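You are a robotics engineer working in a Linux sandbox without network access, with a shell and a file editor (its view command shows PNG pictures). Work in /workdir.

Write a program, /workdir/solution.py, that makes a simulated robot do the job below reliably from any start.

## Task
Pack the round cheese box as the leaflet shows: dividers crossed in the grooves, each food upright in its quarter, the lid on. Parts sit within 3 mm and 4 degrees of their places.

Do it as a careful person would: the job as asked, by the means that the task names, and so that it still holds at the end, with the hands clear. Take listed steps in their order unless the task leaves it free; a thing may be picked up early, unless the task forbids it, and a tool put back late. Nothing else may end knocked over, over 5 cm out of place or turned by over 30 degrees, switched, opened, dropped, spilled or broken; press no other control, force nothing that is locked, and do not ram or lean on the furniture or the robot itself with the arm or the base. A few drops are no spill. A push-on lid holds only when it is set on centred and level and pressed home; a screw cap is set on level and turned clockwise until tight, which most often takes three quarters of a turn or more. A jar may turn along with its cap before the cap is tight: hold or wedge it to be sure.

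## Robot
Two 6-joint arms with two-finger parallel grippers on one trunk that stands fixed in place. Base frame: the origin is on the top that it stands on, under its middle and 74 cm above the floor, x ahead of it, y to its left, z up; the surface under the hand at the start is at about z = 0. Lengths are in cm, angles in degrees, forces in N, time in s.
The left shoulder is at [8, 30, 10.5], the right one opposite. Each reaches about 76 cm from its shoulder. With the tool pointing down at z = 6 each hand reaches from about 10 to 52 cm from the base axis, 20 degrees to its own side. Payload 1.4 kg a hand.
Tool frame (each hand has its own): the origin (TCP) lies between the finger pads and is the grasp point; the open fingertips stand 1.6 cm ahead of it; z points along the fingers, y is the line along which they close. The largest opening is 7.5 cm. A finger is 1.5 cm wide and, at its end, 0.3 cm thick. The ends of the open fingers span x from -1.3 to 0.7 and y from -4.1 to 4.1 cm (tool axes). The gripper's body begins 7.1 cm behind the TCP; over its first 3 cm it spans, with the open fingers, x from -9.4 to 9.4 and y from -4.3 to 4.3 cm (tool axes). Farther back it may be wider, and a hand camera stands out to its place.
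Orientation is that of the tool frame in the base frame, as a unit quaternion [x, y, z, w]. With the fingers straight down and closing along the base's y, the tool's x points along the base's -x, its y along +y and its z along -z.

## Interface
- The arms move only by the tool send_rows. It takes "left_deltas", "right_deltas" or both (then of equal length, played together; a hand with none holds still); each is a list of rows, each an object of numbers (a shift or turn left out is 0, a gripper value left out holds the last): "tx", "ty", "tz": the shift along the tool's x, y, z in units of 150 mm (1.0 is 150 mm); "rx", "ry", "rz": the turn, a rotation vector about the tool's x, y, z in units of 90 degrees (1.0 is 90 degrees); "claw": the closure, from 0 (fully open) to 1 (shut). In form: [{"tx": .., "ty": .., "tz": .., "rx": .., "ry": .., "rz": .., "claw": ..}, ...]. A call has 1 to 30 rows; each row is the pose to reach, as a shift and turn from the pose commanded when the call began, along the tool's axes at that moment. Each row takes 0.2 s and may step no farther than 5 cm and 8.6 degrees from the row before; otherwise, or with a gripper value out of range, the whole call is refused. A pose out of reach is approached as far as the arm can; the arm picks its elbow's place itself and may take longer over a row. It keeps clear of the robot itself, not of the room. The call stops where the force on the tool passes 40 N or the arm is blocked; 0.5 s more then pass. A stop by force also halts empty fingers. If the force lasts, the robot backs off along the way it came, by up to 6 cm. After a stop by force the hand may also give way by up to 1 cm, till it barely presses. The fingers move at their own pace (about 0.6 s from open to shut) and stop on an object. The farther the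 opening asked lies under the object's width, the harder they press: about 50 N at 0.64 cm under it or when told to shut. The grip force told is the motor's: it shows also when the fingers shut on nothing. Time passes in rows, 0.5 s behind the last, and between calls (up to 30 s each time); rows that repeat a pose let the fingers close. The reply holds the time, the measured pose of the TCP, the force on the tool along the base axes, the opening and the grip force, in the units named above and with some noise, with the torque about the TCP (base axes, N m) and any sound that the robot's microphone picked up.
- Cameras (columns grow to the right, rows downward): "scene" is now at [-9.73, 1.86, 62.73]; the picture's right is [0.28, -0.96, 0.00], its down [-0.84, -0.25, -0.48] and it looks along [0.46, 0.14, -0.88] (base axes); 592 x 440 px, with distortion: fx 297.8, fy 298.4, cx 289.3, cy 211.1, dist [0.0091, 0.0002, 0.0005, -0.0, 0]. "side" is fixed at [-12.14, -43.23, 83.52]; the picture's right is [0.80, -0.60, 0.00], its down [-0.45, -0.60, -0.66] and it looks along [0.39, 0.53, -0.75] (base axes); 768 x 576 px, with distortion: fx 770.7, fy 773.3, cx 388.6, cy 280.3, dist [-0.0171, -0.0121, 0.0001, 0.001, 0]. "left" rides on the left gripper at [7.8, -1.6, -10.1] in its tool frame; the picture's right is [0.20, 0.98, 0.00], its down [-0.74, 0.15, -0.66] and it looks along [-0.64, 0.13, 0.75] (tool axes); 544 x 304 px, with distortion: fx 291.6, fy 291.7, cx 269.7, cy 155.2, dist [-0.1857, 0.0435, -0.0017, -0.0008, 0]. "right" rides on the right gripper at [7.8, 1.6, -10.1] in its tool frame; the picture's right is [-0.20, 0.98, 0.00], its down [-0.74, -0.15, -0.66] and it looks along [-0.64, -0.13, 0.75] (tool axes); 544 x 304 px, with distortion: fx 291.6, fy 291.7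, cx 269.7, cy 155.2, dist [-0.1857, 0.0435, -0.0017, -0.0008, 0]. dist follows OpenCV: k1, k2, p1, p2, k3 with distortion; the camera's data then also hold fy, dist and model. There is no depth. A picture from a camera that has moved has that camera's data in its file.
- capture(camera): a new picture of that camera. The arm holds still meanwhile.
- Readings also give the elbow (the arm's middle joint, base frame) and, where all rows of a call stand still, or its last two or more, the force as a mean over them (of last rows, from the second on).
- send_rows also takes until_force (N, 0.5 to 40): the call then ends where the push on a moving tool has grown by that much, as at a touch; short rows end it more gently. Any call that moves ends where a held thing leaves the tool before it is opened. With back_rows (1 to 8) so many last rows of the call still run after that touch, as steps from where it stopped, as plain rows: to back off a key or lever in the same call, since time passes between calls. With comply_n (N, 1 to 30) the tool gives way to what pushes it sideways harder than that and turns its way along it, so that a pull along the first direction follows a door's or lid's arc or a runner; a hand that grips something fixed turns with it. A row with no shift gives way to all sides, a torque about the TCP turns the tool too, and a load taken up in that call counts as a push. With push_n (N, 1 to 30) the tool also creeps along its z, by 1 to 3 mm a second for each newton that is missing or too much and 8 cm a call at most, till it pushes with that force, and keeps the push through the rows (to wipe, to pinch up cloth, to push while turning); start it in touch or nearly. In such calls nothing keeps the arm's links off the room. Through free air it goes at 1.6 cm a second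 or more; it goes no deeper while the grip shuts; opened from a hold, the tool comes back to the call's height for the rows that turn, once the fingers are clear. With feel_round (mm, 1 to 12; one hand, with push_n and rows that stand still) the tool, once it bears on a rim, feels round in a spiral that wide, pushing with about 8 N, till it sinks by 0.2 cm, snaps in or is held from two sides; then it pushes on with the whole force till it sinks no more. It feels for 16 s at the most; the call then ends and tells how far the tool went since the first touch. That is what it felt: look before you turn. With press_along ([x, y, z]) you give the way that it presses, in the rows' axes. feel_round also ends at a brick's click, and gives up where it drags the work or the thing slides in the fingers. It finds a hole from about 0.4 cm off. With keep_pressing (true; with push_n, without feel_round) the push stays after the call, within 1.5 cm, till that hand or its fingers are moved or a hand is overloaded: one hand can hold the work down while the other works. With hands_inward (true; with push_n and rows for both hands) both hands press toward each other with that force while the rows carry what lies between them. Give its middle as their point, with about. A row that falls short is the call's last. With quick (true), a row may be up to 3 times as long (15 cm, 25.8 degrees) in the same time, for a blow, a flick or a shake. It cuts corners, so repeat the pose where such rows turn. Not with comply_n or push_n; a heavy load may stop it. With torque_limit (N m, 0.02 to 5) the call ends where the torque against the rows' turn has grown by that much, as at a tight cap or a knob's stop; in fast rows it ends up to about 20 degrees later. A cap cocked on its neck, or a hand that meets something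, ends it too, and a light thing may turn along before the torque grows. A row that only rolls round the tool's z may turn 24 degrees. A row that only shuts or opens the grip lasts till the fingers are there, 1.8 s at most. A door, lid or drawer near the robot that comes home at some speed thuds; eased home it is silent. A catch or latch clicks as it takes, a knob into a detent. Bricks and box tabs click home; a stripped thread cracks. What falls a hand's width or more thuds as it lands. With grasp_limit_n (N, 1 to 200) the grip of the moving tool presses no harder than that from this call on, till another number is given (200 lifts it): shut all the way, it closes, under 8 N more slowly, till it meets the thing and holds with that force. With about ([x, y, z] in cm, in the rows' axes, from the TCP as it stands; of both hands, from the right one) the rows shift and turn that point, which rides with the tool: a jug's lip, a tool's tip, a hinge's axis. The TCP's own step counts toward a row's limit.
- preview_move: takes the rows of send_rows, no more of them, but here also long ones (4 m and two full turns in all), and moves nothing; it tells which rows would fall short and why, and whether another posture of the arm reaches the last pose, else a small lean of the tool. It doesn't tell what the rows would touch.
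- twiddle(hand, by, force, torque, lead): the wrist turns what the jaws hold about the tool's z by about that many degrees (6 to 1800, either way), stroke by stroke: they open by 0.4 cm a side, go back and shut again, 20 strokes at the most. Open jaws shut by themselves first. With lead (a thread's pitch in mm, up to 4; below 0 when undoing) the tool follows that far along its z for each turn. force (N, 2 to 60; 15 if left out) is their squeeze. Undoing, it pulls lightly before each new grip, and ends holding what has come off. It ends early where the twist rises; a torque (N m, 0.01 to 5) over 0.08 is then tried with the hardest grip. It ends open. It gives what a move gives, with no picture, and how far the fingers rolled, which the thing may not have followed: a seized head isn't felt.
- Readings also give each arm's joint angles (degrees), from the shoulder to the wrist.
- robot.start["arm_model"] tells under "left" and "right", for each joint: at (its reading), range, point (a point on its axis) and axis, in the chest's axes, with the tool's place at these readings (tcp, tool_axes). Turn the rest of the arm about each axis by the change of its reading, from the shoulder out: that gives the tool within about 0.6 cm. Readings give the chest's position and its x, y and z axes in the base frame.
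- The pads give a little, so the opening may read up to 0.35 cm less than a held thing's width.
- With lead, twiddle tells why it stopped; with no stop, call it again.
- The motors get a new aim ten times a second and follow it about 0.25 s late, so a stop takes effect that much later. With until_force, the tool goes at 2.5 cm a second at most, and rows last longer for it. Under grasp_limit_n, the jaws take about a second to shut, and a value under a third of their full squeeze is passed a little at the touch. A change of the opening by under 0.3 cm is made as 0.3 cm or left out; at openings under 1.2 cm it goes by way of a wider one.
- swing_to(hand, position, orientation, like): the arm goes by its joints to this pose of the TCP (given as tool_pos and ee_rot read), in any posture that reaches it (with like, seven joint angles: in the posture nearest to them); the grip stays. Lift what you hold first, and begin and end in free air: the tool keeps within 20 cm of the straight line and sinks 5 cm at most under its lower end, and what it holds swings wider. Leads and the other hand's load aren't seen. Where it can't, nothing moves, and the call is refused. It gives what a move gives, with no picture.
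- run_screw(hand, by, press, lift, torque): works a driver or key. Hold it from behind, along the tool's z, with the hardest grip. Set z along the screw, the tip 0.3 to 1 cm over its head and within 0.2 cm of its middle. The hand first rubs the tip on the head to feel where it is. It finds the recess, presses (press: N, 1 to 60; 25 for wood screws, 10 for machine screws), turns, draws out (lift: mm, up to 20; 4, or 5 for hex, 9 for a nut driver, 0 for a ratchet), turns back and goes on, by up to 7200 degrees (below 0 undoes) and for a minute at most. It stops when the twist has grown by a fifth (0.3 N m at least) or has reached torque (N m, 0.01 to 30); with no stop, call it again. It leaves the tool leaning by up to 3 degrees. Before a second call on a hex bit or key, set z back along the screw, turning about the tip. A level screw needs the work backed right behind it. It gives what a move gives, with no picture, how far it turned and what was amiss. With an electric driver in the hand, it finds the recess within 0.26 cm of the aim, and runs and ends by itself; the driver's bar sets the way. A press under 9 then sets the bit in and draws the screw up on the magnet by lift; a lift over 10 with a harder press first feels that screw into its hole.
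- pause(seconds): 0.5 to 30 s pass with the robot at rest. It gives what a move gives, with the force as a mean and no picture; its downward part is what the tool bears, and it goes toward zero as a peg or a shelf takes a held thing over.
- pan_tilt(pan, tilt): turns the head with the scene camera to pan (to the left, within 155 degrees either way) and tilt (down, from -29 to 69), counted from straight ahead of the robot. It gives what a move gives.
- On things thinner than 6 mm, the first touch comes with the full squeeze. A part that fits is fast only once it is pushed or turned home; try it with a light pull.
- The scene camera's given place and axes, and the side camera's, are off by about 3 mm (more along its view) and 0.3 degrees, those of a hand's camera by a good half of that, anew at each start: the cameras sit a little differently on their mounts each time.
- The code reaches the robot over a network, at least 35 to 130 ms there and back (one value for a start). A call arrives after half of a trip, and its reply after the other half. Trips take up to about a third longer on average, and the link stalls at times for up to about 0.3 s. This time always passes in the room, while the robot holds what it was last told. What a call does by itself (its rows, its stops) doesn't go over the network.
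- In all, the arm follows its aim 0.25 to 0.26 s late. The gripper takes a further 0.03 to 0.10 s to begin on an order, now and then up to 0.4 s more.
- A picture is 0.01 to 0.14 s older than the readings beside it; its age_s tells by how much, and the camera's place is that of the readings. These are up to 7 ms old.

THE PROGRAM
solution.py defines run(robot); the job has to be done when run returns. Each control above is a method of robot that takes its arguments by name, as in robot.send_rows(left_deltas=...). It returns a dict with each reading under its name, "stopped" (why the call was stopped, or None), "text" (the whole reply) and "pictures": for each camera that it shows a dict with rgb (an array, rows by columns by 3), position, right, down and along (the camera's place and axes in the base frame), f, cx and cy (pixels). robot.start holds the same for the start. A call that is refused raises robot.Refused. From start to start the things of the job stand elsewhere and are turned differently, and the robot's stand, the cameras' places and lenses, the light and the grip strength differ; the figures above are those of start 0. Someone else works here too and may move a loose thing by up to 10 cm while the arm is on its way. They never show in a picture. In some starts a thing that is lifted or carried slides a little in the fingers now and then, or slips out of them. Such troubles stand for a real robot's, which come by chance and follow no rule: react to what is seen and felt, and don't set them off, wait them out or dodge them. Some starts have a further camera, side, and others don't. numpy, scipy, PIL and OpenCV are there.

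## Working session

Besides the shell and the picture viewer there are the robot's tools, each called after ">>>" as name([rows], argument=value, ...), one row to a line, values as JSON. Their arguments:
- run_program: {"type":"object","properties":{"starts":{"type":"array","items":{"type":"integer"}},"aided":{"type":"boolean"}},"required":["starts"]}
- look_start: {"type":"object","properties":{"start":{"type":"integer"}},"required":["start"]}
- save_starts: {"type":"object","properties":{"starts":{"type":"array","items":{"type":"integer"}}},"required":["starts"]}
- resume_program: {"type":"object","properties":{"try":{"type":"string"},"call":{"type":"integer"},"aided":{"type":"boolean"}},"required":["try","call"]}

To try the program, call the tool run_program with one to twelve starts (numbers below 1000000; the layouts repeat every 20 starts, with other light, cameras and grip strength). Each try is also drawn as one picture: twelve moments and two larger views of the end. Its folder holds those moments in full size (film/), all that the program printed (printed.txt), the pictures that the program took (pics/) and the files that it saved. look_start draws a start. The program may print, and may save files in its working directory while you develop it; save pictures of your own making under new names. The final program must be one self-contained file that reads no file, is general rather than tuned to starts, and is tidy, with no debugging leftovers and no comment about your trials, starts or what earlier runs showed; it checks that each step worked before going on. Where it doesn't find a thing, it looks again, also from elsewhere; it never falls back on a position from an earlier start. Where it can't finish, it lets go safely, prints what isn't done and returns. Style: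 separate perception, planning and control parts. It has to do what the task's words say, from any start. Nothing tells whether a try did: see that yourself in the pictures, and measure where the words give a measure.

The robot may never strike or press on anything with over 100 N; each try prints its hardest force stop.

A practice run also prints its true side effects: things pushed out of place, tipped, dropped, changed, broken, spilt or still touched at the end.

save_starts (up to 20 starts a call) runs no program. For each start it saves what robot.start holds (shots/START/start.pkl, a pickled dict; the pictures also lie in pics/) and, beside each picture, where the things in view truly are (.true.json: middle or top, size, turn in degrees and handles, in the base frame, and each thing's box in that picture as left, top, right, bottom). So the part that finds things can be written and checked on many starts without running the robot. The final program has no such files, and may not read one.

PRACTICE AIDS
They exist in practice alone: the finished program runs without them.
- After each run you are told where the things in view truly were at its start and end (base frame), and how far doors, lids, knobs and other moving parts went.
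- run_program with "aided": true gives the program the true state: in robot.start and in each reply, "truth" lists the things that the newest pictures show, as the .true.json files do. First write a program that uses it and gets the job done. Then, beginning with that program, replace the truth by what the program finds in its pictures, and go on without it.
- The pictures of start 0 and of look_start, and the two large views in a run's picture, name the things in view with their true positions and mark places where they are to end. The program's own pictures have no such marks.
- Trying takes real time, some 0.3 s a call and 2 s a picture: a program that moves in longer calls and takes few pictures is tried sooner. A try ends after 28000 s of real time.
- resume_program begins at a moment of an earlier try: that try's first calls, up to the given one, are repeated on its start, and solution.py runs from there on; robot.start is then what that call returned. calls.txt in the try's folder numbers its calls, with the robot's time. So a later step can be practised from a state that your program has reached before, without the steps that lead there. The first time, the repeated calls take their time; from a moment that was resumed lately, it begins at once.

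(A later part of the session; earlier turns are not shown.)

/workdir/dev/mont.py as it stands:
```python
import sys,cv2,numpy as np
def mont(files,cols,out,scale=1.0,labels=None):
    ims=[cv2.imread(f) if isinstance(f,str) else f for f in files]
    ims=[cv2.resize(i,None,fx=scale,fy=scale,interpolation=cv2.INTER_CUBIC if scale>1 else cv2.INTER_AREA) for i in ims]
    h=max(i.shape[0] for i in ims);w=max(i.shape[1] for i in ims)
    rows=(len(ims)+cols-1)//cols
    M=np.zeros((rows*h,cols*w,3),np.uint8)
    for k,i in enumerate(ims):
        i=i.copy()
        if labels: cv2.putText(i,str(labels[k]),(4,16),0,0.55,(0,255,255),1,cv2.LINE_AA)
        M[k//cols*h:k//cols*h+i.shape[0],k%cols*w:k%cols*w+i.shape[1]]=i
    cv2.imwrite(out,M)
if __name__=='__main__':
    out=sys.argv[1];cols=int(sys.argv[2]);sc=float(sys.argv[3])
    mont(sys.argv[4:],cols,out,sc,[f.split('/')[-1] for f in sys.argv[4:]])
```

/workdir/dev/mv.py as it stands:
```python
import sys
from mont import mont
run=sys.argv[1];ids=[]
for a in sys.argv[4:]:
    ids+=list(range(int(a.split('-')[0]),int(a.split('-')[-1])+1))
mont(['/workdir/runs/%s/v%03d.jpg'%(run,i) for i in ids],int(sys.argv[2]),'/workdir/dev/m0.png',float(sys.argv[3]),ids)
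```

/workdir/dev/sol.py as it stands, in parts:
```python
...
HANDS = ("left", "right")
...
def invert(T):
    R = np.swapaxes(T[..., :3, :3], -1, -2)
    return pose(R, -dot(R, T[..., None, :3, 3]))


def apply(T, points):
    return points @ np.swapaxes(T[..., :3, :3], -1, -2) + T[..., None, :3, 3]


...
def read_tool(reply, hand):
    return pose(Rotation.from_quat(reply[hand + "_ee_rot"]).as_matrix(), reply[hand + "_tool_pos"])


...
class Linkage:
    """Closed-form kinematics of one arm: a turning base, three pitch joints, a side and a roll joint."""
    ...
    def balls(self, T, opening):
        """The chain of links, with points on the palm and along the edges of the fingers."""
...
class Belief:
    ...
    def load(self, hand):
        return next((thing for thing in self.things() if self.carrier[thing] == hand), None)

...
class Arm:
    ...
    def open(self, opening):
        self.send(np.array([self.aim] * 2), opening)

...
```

View /workdir/dev/m0.png

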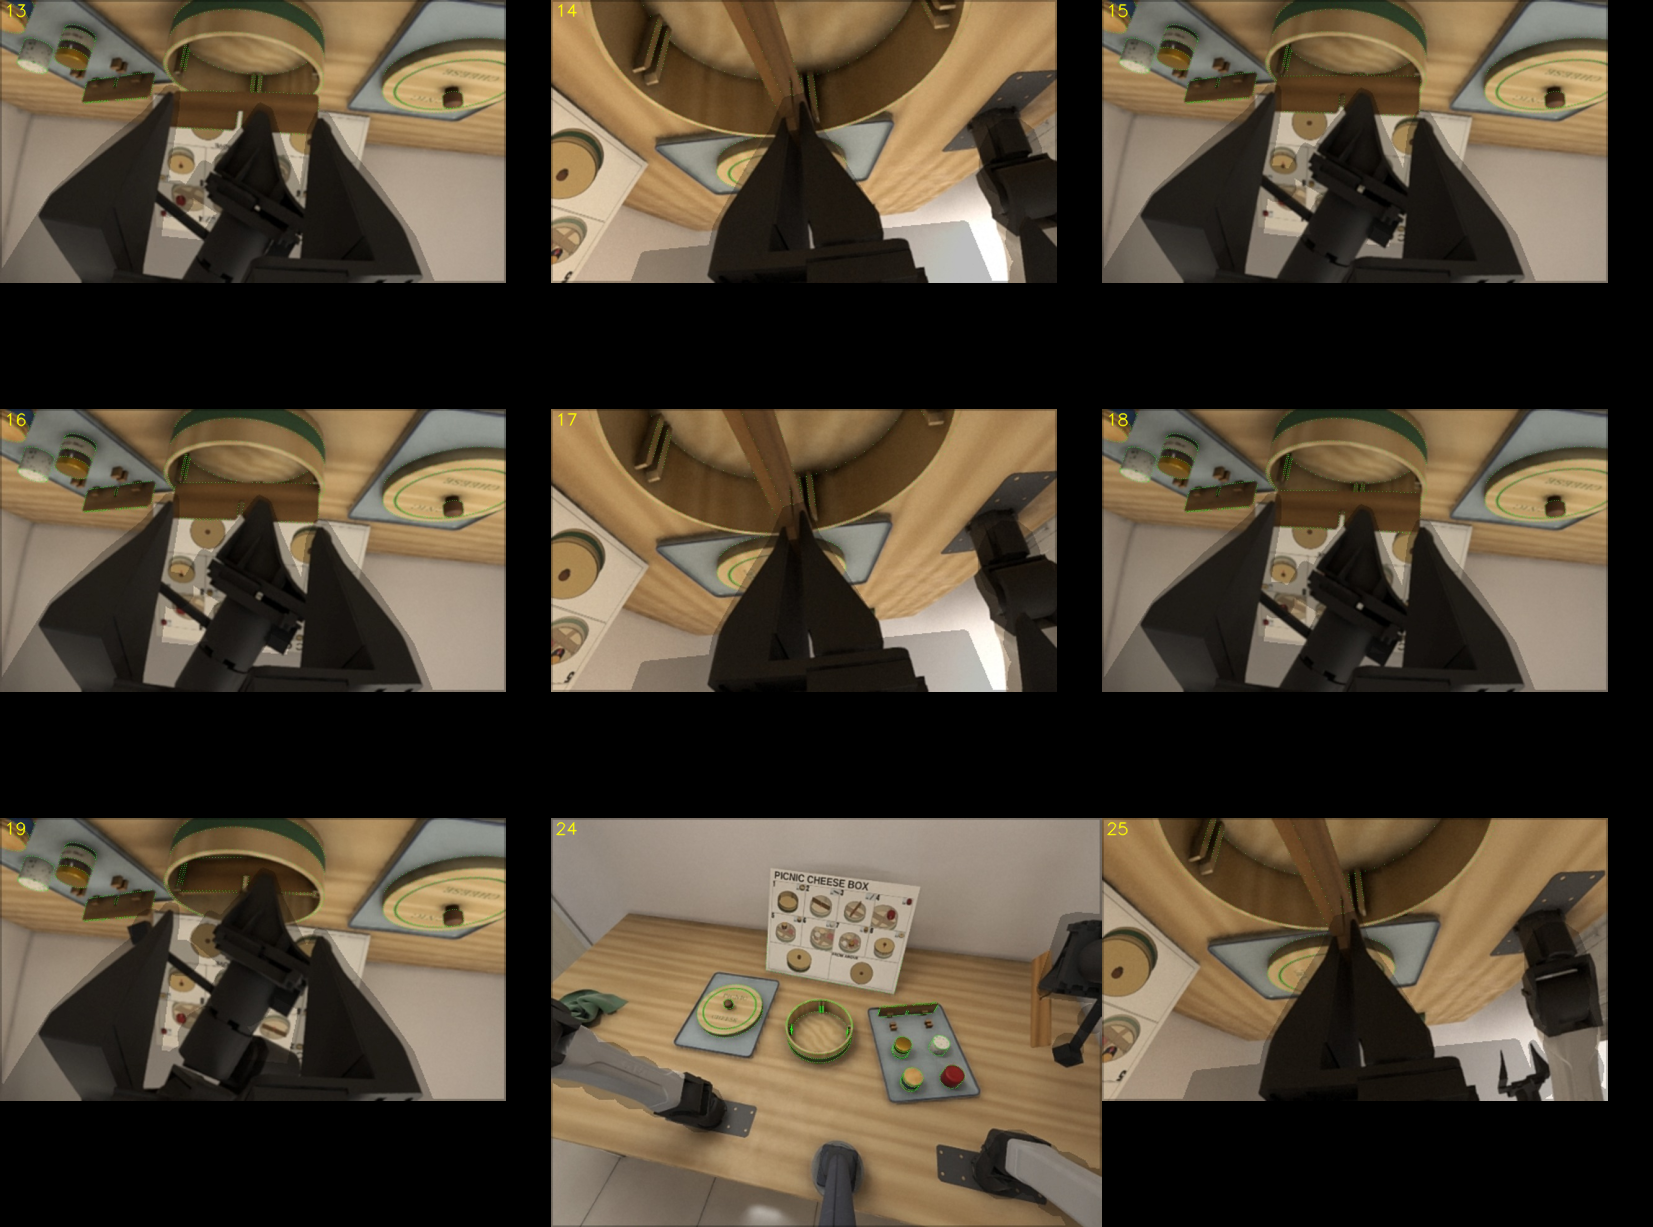

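```bash
cd /workdir/dev; cat > s4.py <<'E'
import pickle,numpy as np
from sol import *
np.set_printoptions(precision=1,suppress=True,linewidth=200)
for run in ('011_start21','011_start25','011_start32','009_start12'):
    L=pickle.load(open('/workdir/runs/%s/log.pkl'%run,'rb'))
    K={h:Linkage(L[0][2],h) for h in HANDS};ok=[]
    for i,(n,k,o) in enumerate(L):
        if n=='send_rows':
            (c1,r1),(c2,r2)=[K[h].balls(read_tool(o,h),o[h+'_grip_width']) for h in HANDS]
            g=np.linalg.norm(c1[:,None]-c2,axis=-1)-r1[:,None]-r2;a,b=np.unravel_index(g.argmin(),g.shape)
            s='%d gap %.1f L%d/%d %s R%d %s'%(i,g.min(),a,len(r1),apply(invert(read_tool(o,'left')),c1[a][None])[0],b,apply(invert(read_tool(o,'right')),c2[b][None])[0])
            if 'other arm' in o['text']: print(run,'FAIL',s)
            else: ok.append((g.min(),s))
    for x in sorted(ok)[:24:8]: print(run,'ok',x[1])
E
python s4.py
```

```text
011_start21 FAIL 139 gap 3.7 L142/169 [-9.5 -5.  -6.5] R165 [ -4.4   0.  -16.6]
011_start21 ok 85 gap 2.9 L107/169 [-7.1  5.6 -4. ] R151 [-9.5  5.  -9. ]
011_start21 ok 43 gap 3.4 L103/169 [-5.8  5.2 -3. ] R151 [-9.5  5.  -9. ]
011_start21 ok 47 gap 3.5 L103/169 [-5.8  5.2 -3. ] R151 [-9.5  5.  -9. ]
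011_start25 FAIL 71 gap 5.3 L47/169 [-5.8 -5.2 -3. ] R131 [-3.  5. -9.]
011_start25 FAIL 81 gap 5.2 L47/169 [-5.8 -5.2 -3. ] R131 [-3.  5. -9.]
011_start25 FAIL 91 gap 3.9 L39/169 [-4.5 -4.9 -2. ] R121 [ 0.7  5.  -9. ]
011_start25 FAIL 114 gap 4.0 L23/169 [-2.6 -4.4 -0.4] R121 [ 0.7  5.  -9. ]
011_start25 ok 37 gap 2.4 L150/169 [-9.5  5.  -6.5] R151 [-9.5  5.  -9. ]
011_start25 ok 42 gap 3.3 L107/169 [-7.1  5.6 -4. ] R151 [-9.5  5.  -9. ]
011_start25 ok 106 gap 4.0 L31/169 [-3.5 -4.6 -1.2] R121 [ 0.7  5.  -9. ]
011_start32 ok 35 gap 2.9 L142/169 [-9.5 -5.  -6.5] R18 [-2.2 -3.7  0. ]
011_start32 ok 177 gap 3.9 L168/169 [  7.8  -1.6 -10.1] R59 [-0.5  4.1  1.6]
011_start32 ok 65 gap 4.7 L162/169 [ -0.    0.7 -26.4] R146 [-9.5  0.  -6.5]
009_start12 ok 23 gap 2.7 L152/169 [42.2  0.9 -7.7] R57 [0.6 4.  1.6]
009_start12 ok 96 gap 3.3 L123/169 [-3. -5. -9.] R46 [-5.8 -3.7 -3. ]
009_start12 ok 114 gap 3.6 L123/169 [-3. -5. -9.] R38 [-4.5 -3.7 -2. ]
```

```bash
cd /workdir; sed -n '566,600p' runs/011_start25/dev.txt | grep -v "> slide\|> open\|> travel\|> close" | cut -c1-200; cd dev; python - <<'E'
import pickle
L=pickle.load(open('/workdir/runs/011_start25/log.pkl','rb'))
print(L[221][2]['text'][:900])
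print([x for x in L[-1][2]['truth'] if 'jar' in x['name']])
E
python mv.py 011_start25 2 0.9 69-72
```

```text
    #216 t492 r 4 rows  0.2293333333333334 rd [31.27 -9.95 7.64]y35.2 p28.4 r0.2 F [3 4 1] w 5.7 0.1  
   PIC 69 right #217
     obs lid FAIL n114 q0.34 c0.60 off [0.01 0.01 0.00] [0.0 0.0 -0.0] est [-26.44 -4.82 2.40] tilt0.2 err [-0.06 -0.08 0.00] tilt0
     obs jar ok n101 q0.94 c0.93 off [-0.12 -0.01 0.04] [0.0 -0.1 0.0] est [19.40 2.49 2.56] tilt0.1 err [0.03 0.03 -0.04] tilt0
   > settle [31.73 -10.91 7.04]y37.5 p25.0 r0.0 0.19999999999999996
     settled [0.00 -0.01 -0.12] [0.2 -0.1 0.0]
    #218 t494 r 6 rows   rd [31.24 -9.85 5.23]y35.3 p28.1 r0.3 F [-0 -1 2] w 5.7 0.0  
   > settle [31.73 -10.91 4.44]y37.5 p25.0 r0.0 0.13
     settled [-0.04 0.02 0.10] [0.1 0.1 -0.0]
    #219 t497 r 7 rows {'grasp_limit_n': 12} 1.0 rd [31.23 -9.81 5.06]y35.6 p28.0 r0.2 F [0 0 1] w 4.1 13.1  
    #220 t498 r 1 rows   rd [31.23 -9.81 5.06]y35.6 p28.0 r0.2 F [0 1 0] w 4.1 13.7  
    #221 t500 r 8 rows   rd [31.32 -9.89 11.77]y35.5 p28.2 r0.4 F [1 2 0] w 2.6 0.0 stopped in row 8 (right hand): the held thing left the tool; the commanded pose is now the measured one 
    SETBACK the right hand was stopped: stopped in row 8 (right hand): the held thing left the tool; the commanded pose is now the measured one
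> work
 > withdraw
 > survey
   #222 t504 r 14 rows   rd [29.53 -29.86 31.03]y-2.8 p52.8 r1.8 F [0 1 -0] w 0.0 44.0  
  PIC 70 scene #223
    obs jar FAIL n107 q0.22 c0.12 off [0.53 0.49 0.43] [-0.1 0.4 0.0] est [19.41 2.55 9.24] tilt0.2 err [1.25 6.40 6.75] tilt90
 > pack jar
  > pick jar right [-0.95 0.00 4.47]y0.0 p20.0 r0.0
    #224 t510 r 17 rows  0.0 rd [24.96 -7.35 9.55]y58.3 p23.0 r-0.2 F [-0 -0 1] w 7.5 0.1  
   PIC 71 right #225
     obs B FAIL n52 q0.46 c0.27 off [-0.00 -0.00 -0.00] [0.0 0.1 -0.1] est [-0.04 0.15 2.70] tilt0.1 yaw90.4 err [-0.04 0.15 -0.00] tilt180
     obs jar FAIL n78 q0.35 c0.36 off [-1.24 -0.39 0.08] [-0.1 -0.1 0.0] est [18.17 -4.27 2.52] tilt0.1 err [0.00 -0.41 0.03] tilt90
     obs jar FAIL n77 q0.36 c0.36 off [-1.25 -0.39 0.07] [-0.1 -0.1 0.0] est [18.17 -4.27 2.52] tilt0.1 err [0.00 -0.41 0.03] tilt90
   SETBACK the jar is not where it was expected
> work
 > withdraw
 > survey
time: 500.3
left_tool_pos: [-6.9, 68.81, 15.13]
left_ee_rot: [0.793, -0.58, -0.142, -0.118]
left_wrist_force: [0.2, -0.5, 0.3]
left_wrist_torque: [0.03, 0.05, 0.0]
left_grip_width: 5.08
left_finger_force: 0.0
left_joint angles: [-109.0, 20.9, 0.0, 73.9, 64.1, 88.2, -1.0]
left_elbow: [2.3, 40.83, 35.2]
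right_tool_pos: [31.32, -9.89, 11.77]
right_ee_rot: [-0.296, 0.923, 0.077, 0.231]
right_wrist_force: [0.7, 2.0, 0.1]
right_wrist_torque: [-0.02, 0.0, -0.03]
right_grip_width: 2.6
right_finger_force: 0.0
right_joint angles: [38.7, -5.0, 0.0, 112.7, 44.1, 91.2, 2.8]
right_elbow: [5.8, -30.2, 36.81]
right joints allow a turn about the tool's z of: [120.0, -120.0]
chest position: [0.01, -0.01, 10.5]
chest axes: [[1.0, 0.0, 0.0], [0.0, 1.0, 0.0], [0.0, 0.0, 1.0]]
head pan, tilt: [7.1, 64.8]
stopped in row 8 (right hand): the held thing left the tool; the commanded pose is now the measured one
[{'name': 'fig chutney jar', 'centre': [26.3, -7.8, 2.5], 'size': [4.2, 4.2, 4.3], 'yaw': -106.0, 'tilt': 90, 'foot_top_z': [-0.5, 5.4]}]
```

View /workdir/dev/m0.png

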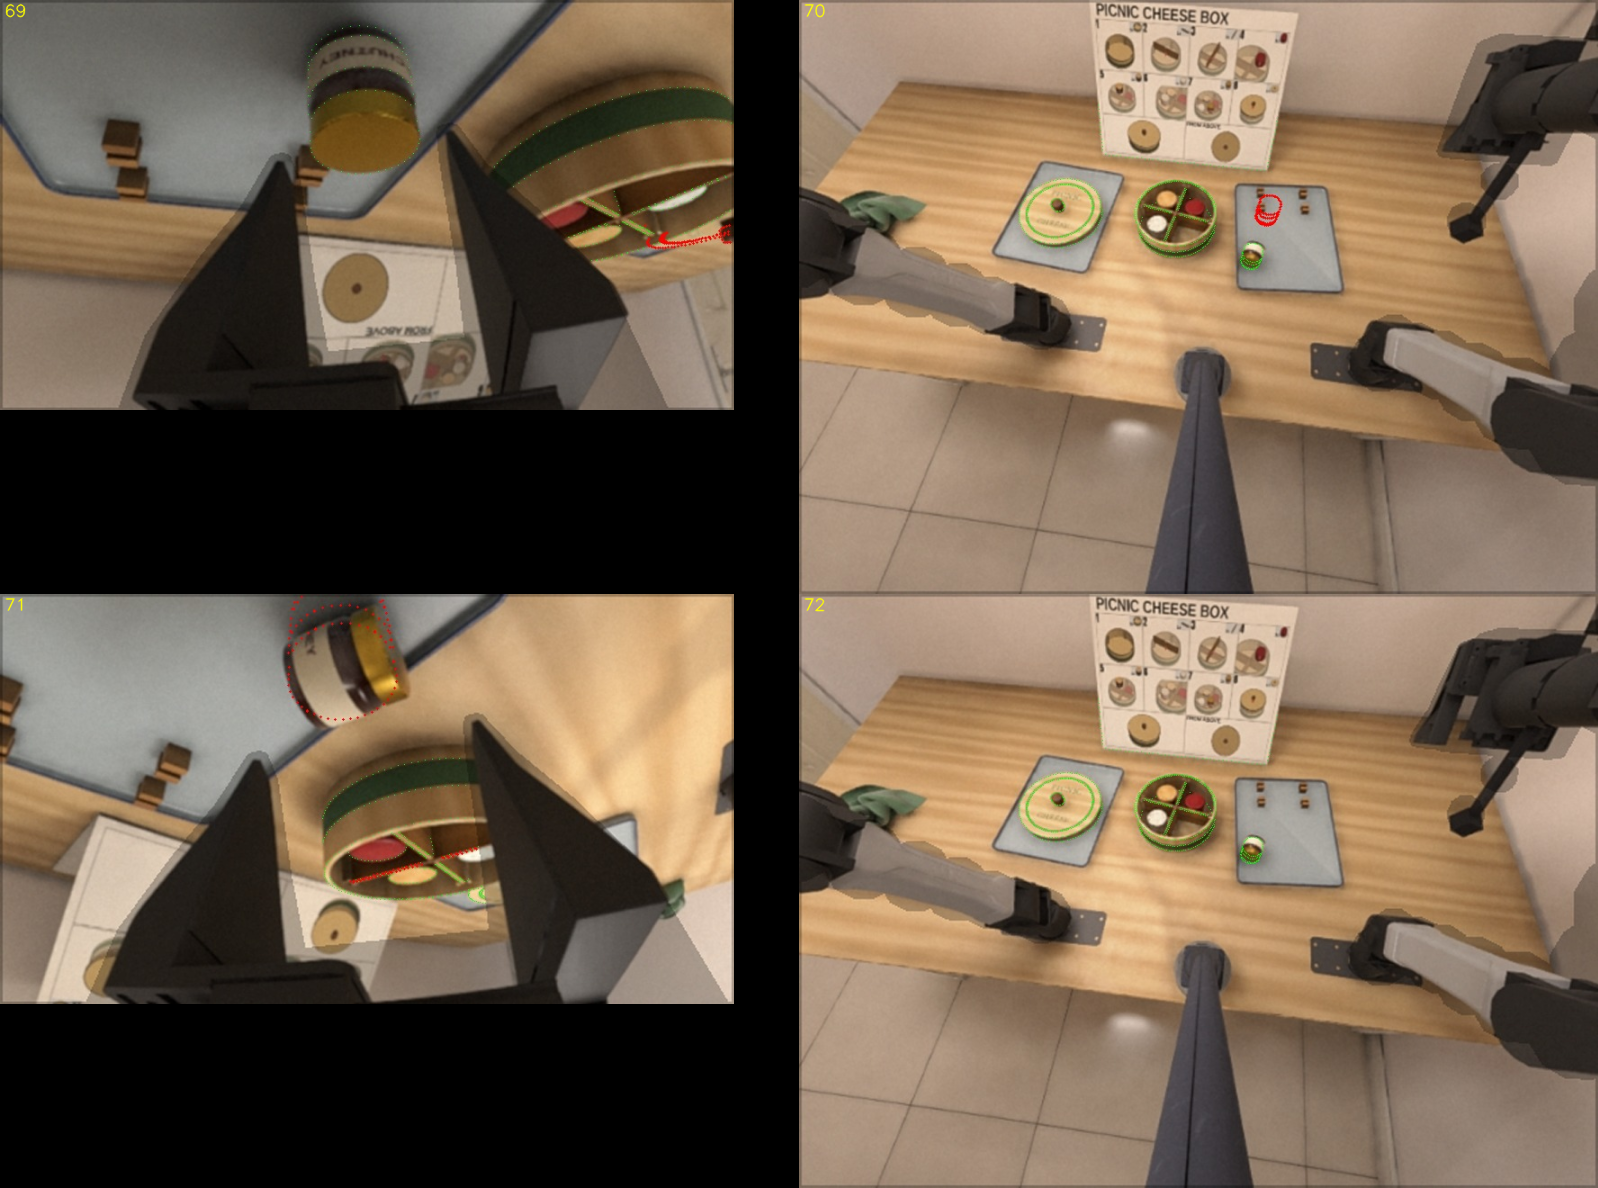

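```bash
cd /workdir; wc -l src/*.py; ls dev runs
```

```text
  128 src/p0_geometry.py
  431 src/p1_models.py
  529 src/p2_perception.py
  189 src/p3_planning.py
  106 src/p4_control.py
  355 src/p5_job.py
 1738 total
dev:
build.py
c1.py
common.py
dbg.py
e1.py
e2.py
e2b.py
e3.py
e4.py
e5.py
e6.py
ed.py
edit1.py
edit2.py
edit3.py
fit_004_start1.pkl
fit_004_start14.pkl
fit_004_start3.pkl
fit_all.pkl
fit_all2.pkl
g1.py
g1.txt
g22.txt
harness.py
ims.pkl
j1.py
j2.py
kin.py
l1.py
l2.py
leaf.py
list.py
m0.png
m1.png
mont.py
mv.py
p6.png
p7.png
per.py
reach.py
s1.py
s2.py
s3.py
s4.py
show.sh
sol.py
t1.py
t2.py
t3.py
t4.py
t4.txt
t5.py
x1.py
x2.py
x3.py
x4.py
x5.py
xl.py
z.png

runs:
002_start0
003_start11
004_start1
004_start14
004_start3
005_start3
006_start12
007_start12
008_start12
009_start12
010_start12
011_start21
011_start25
011_start32
```

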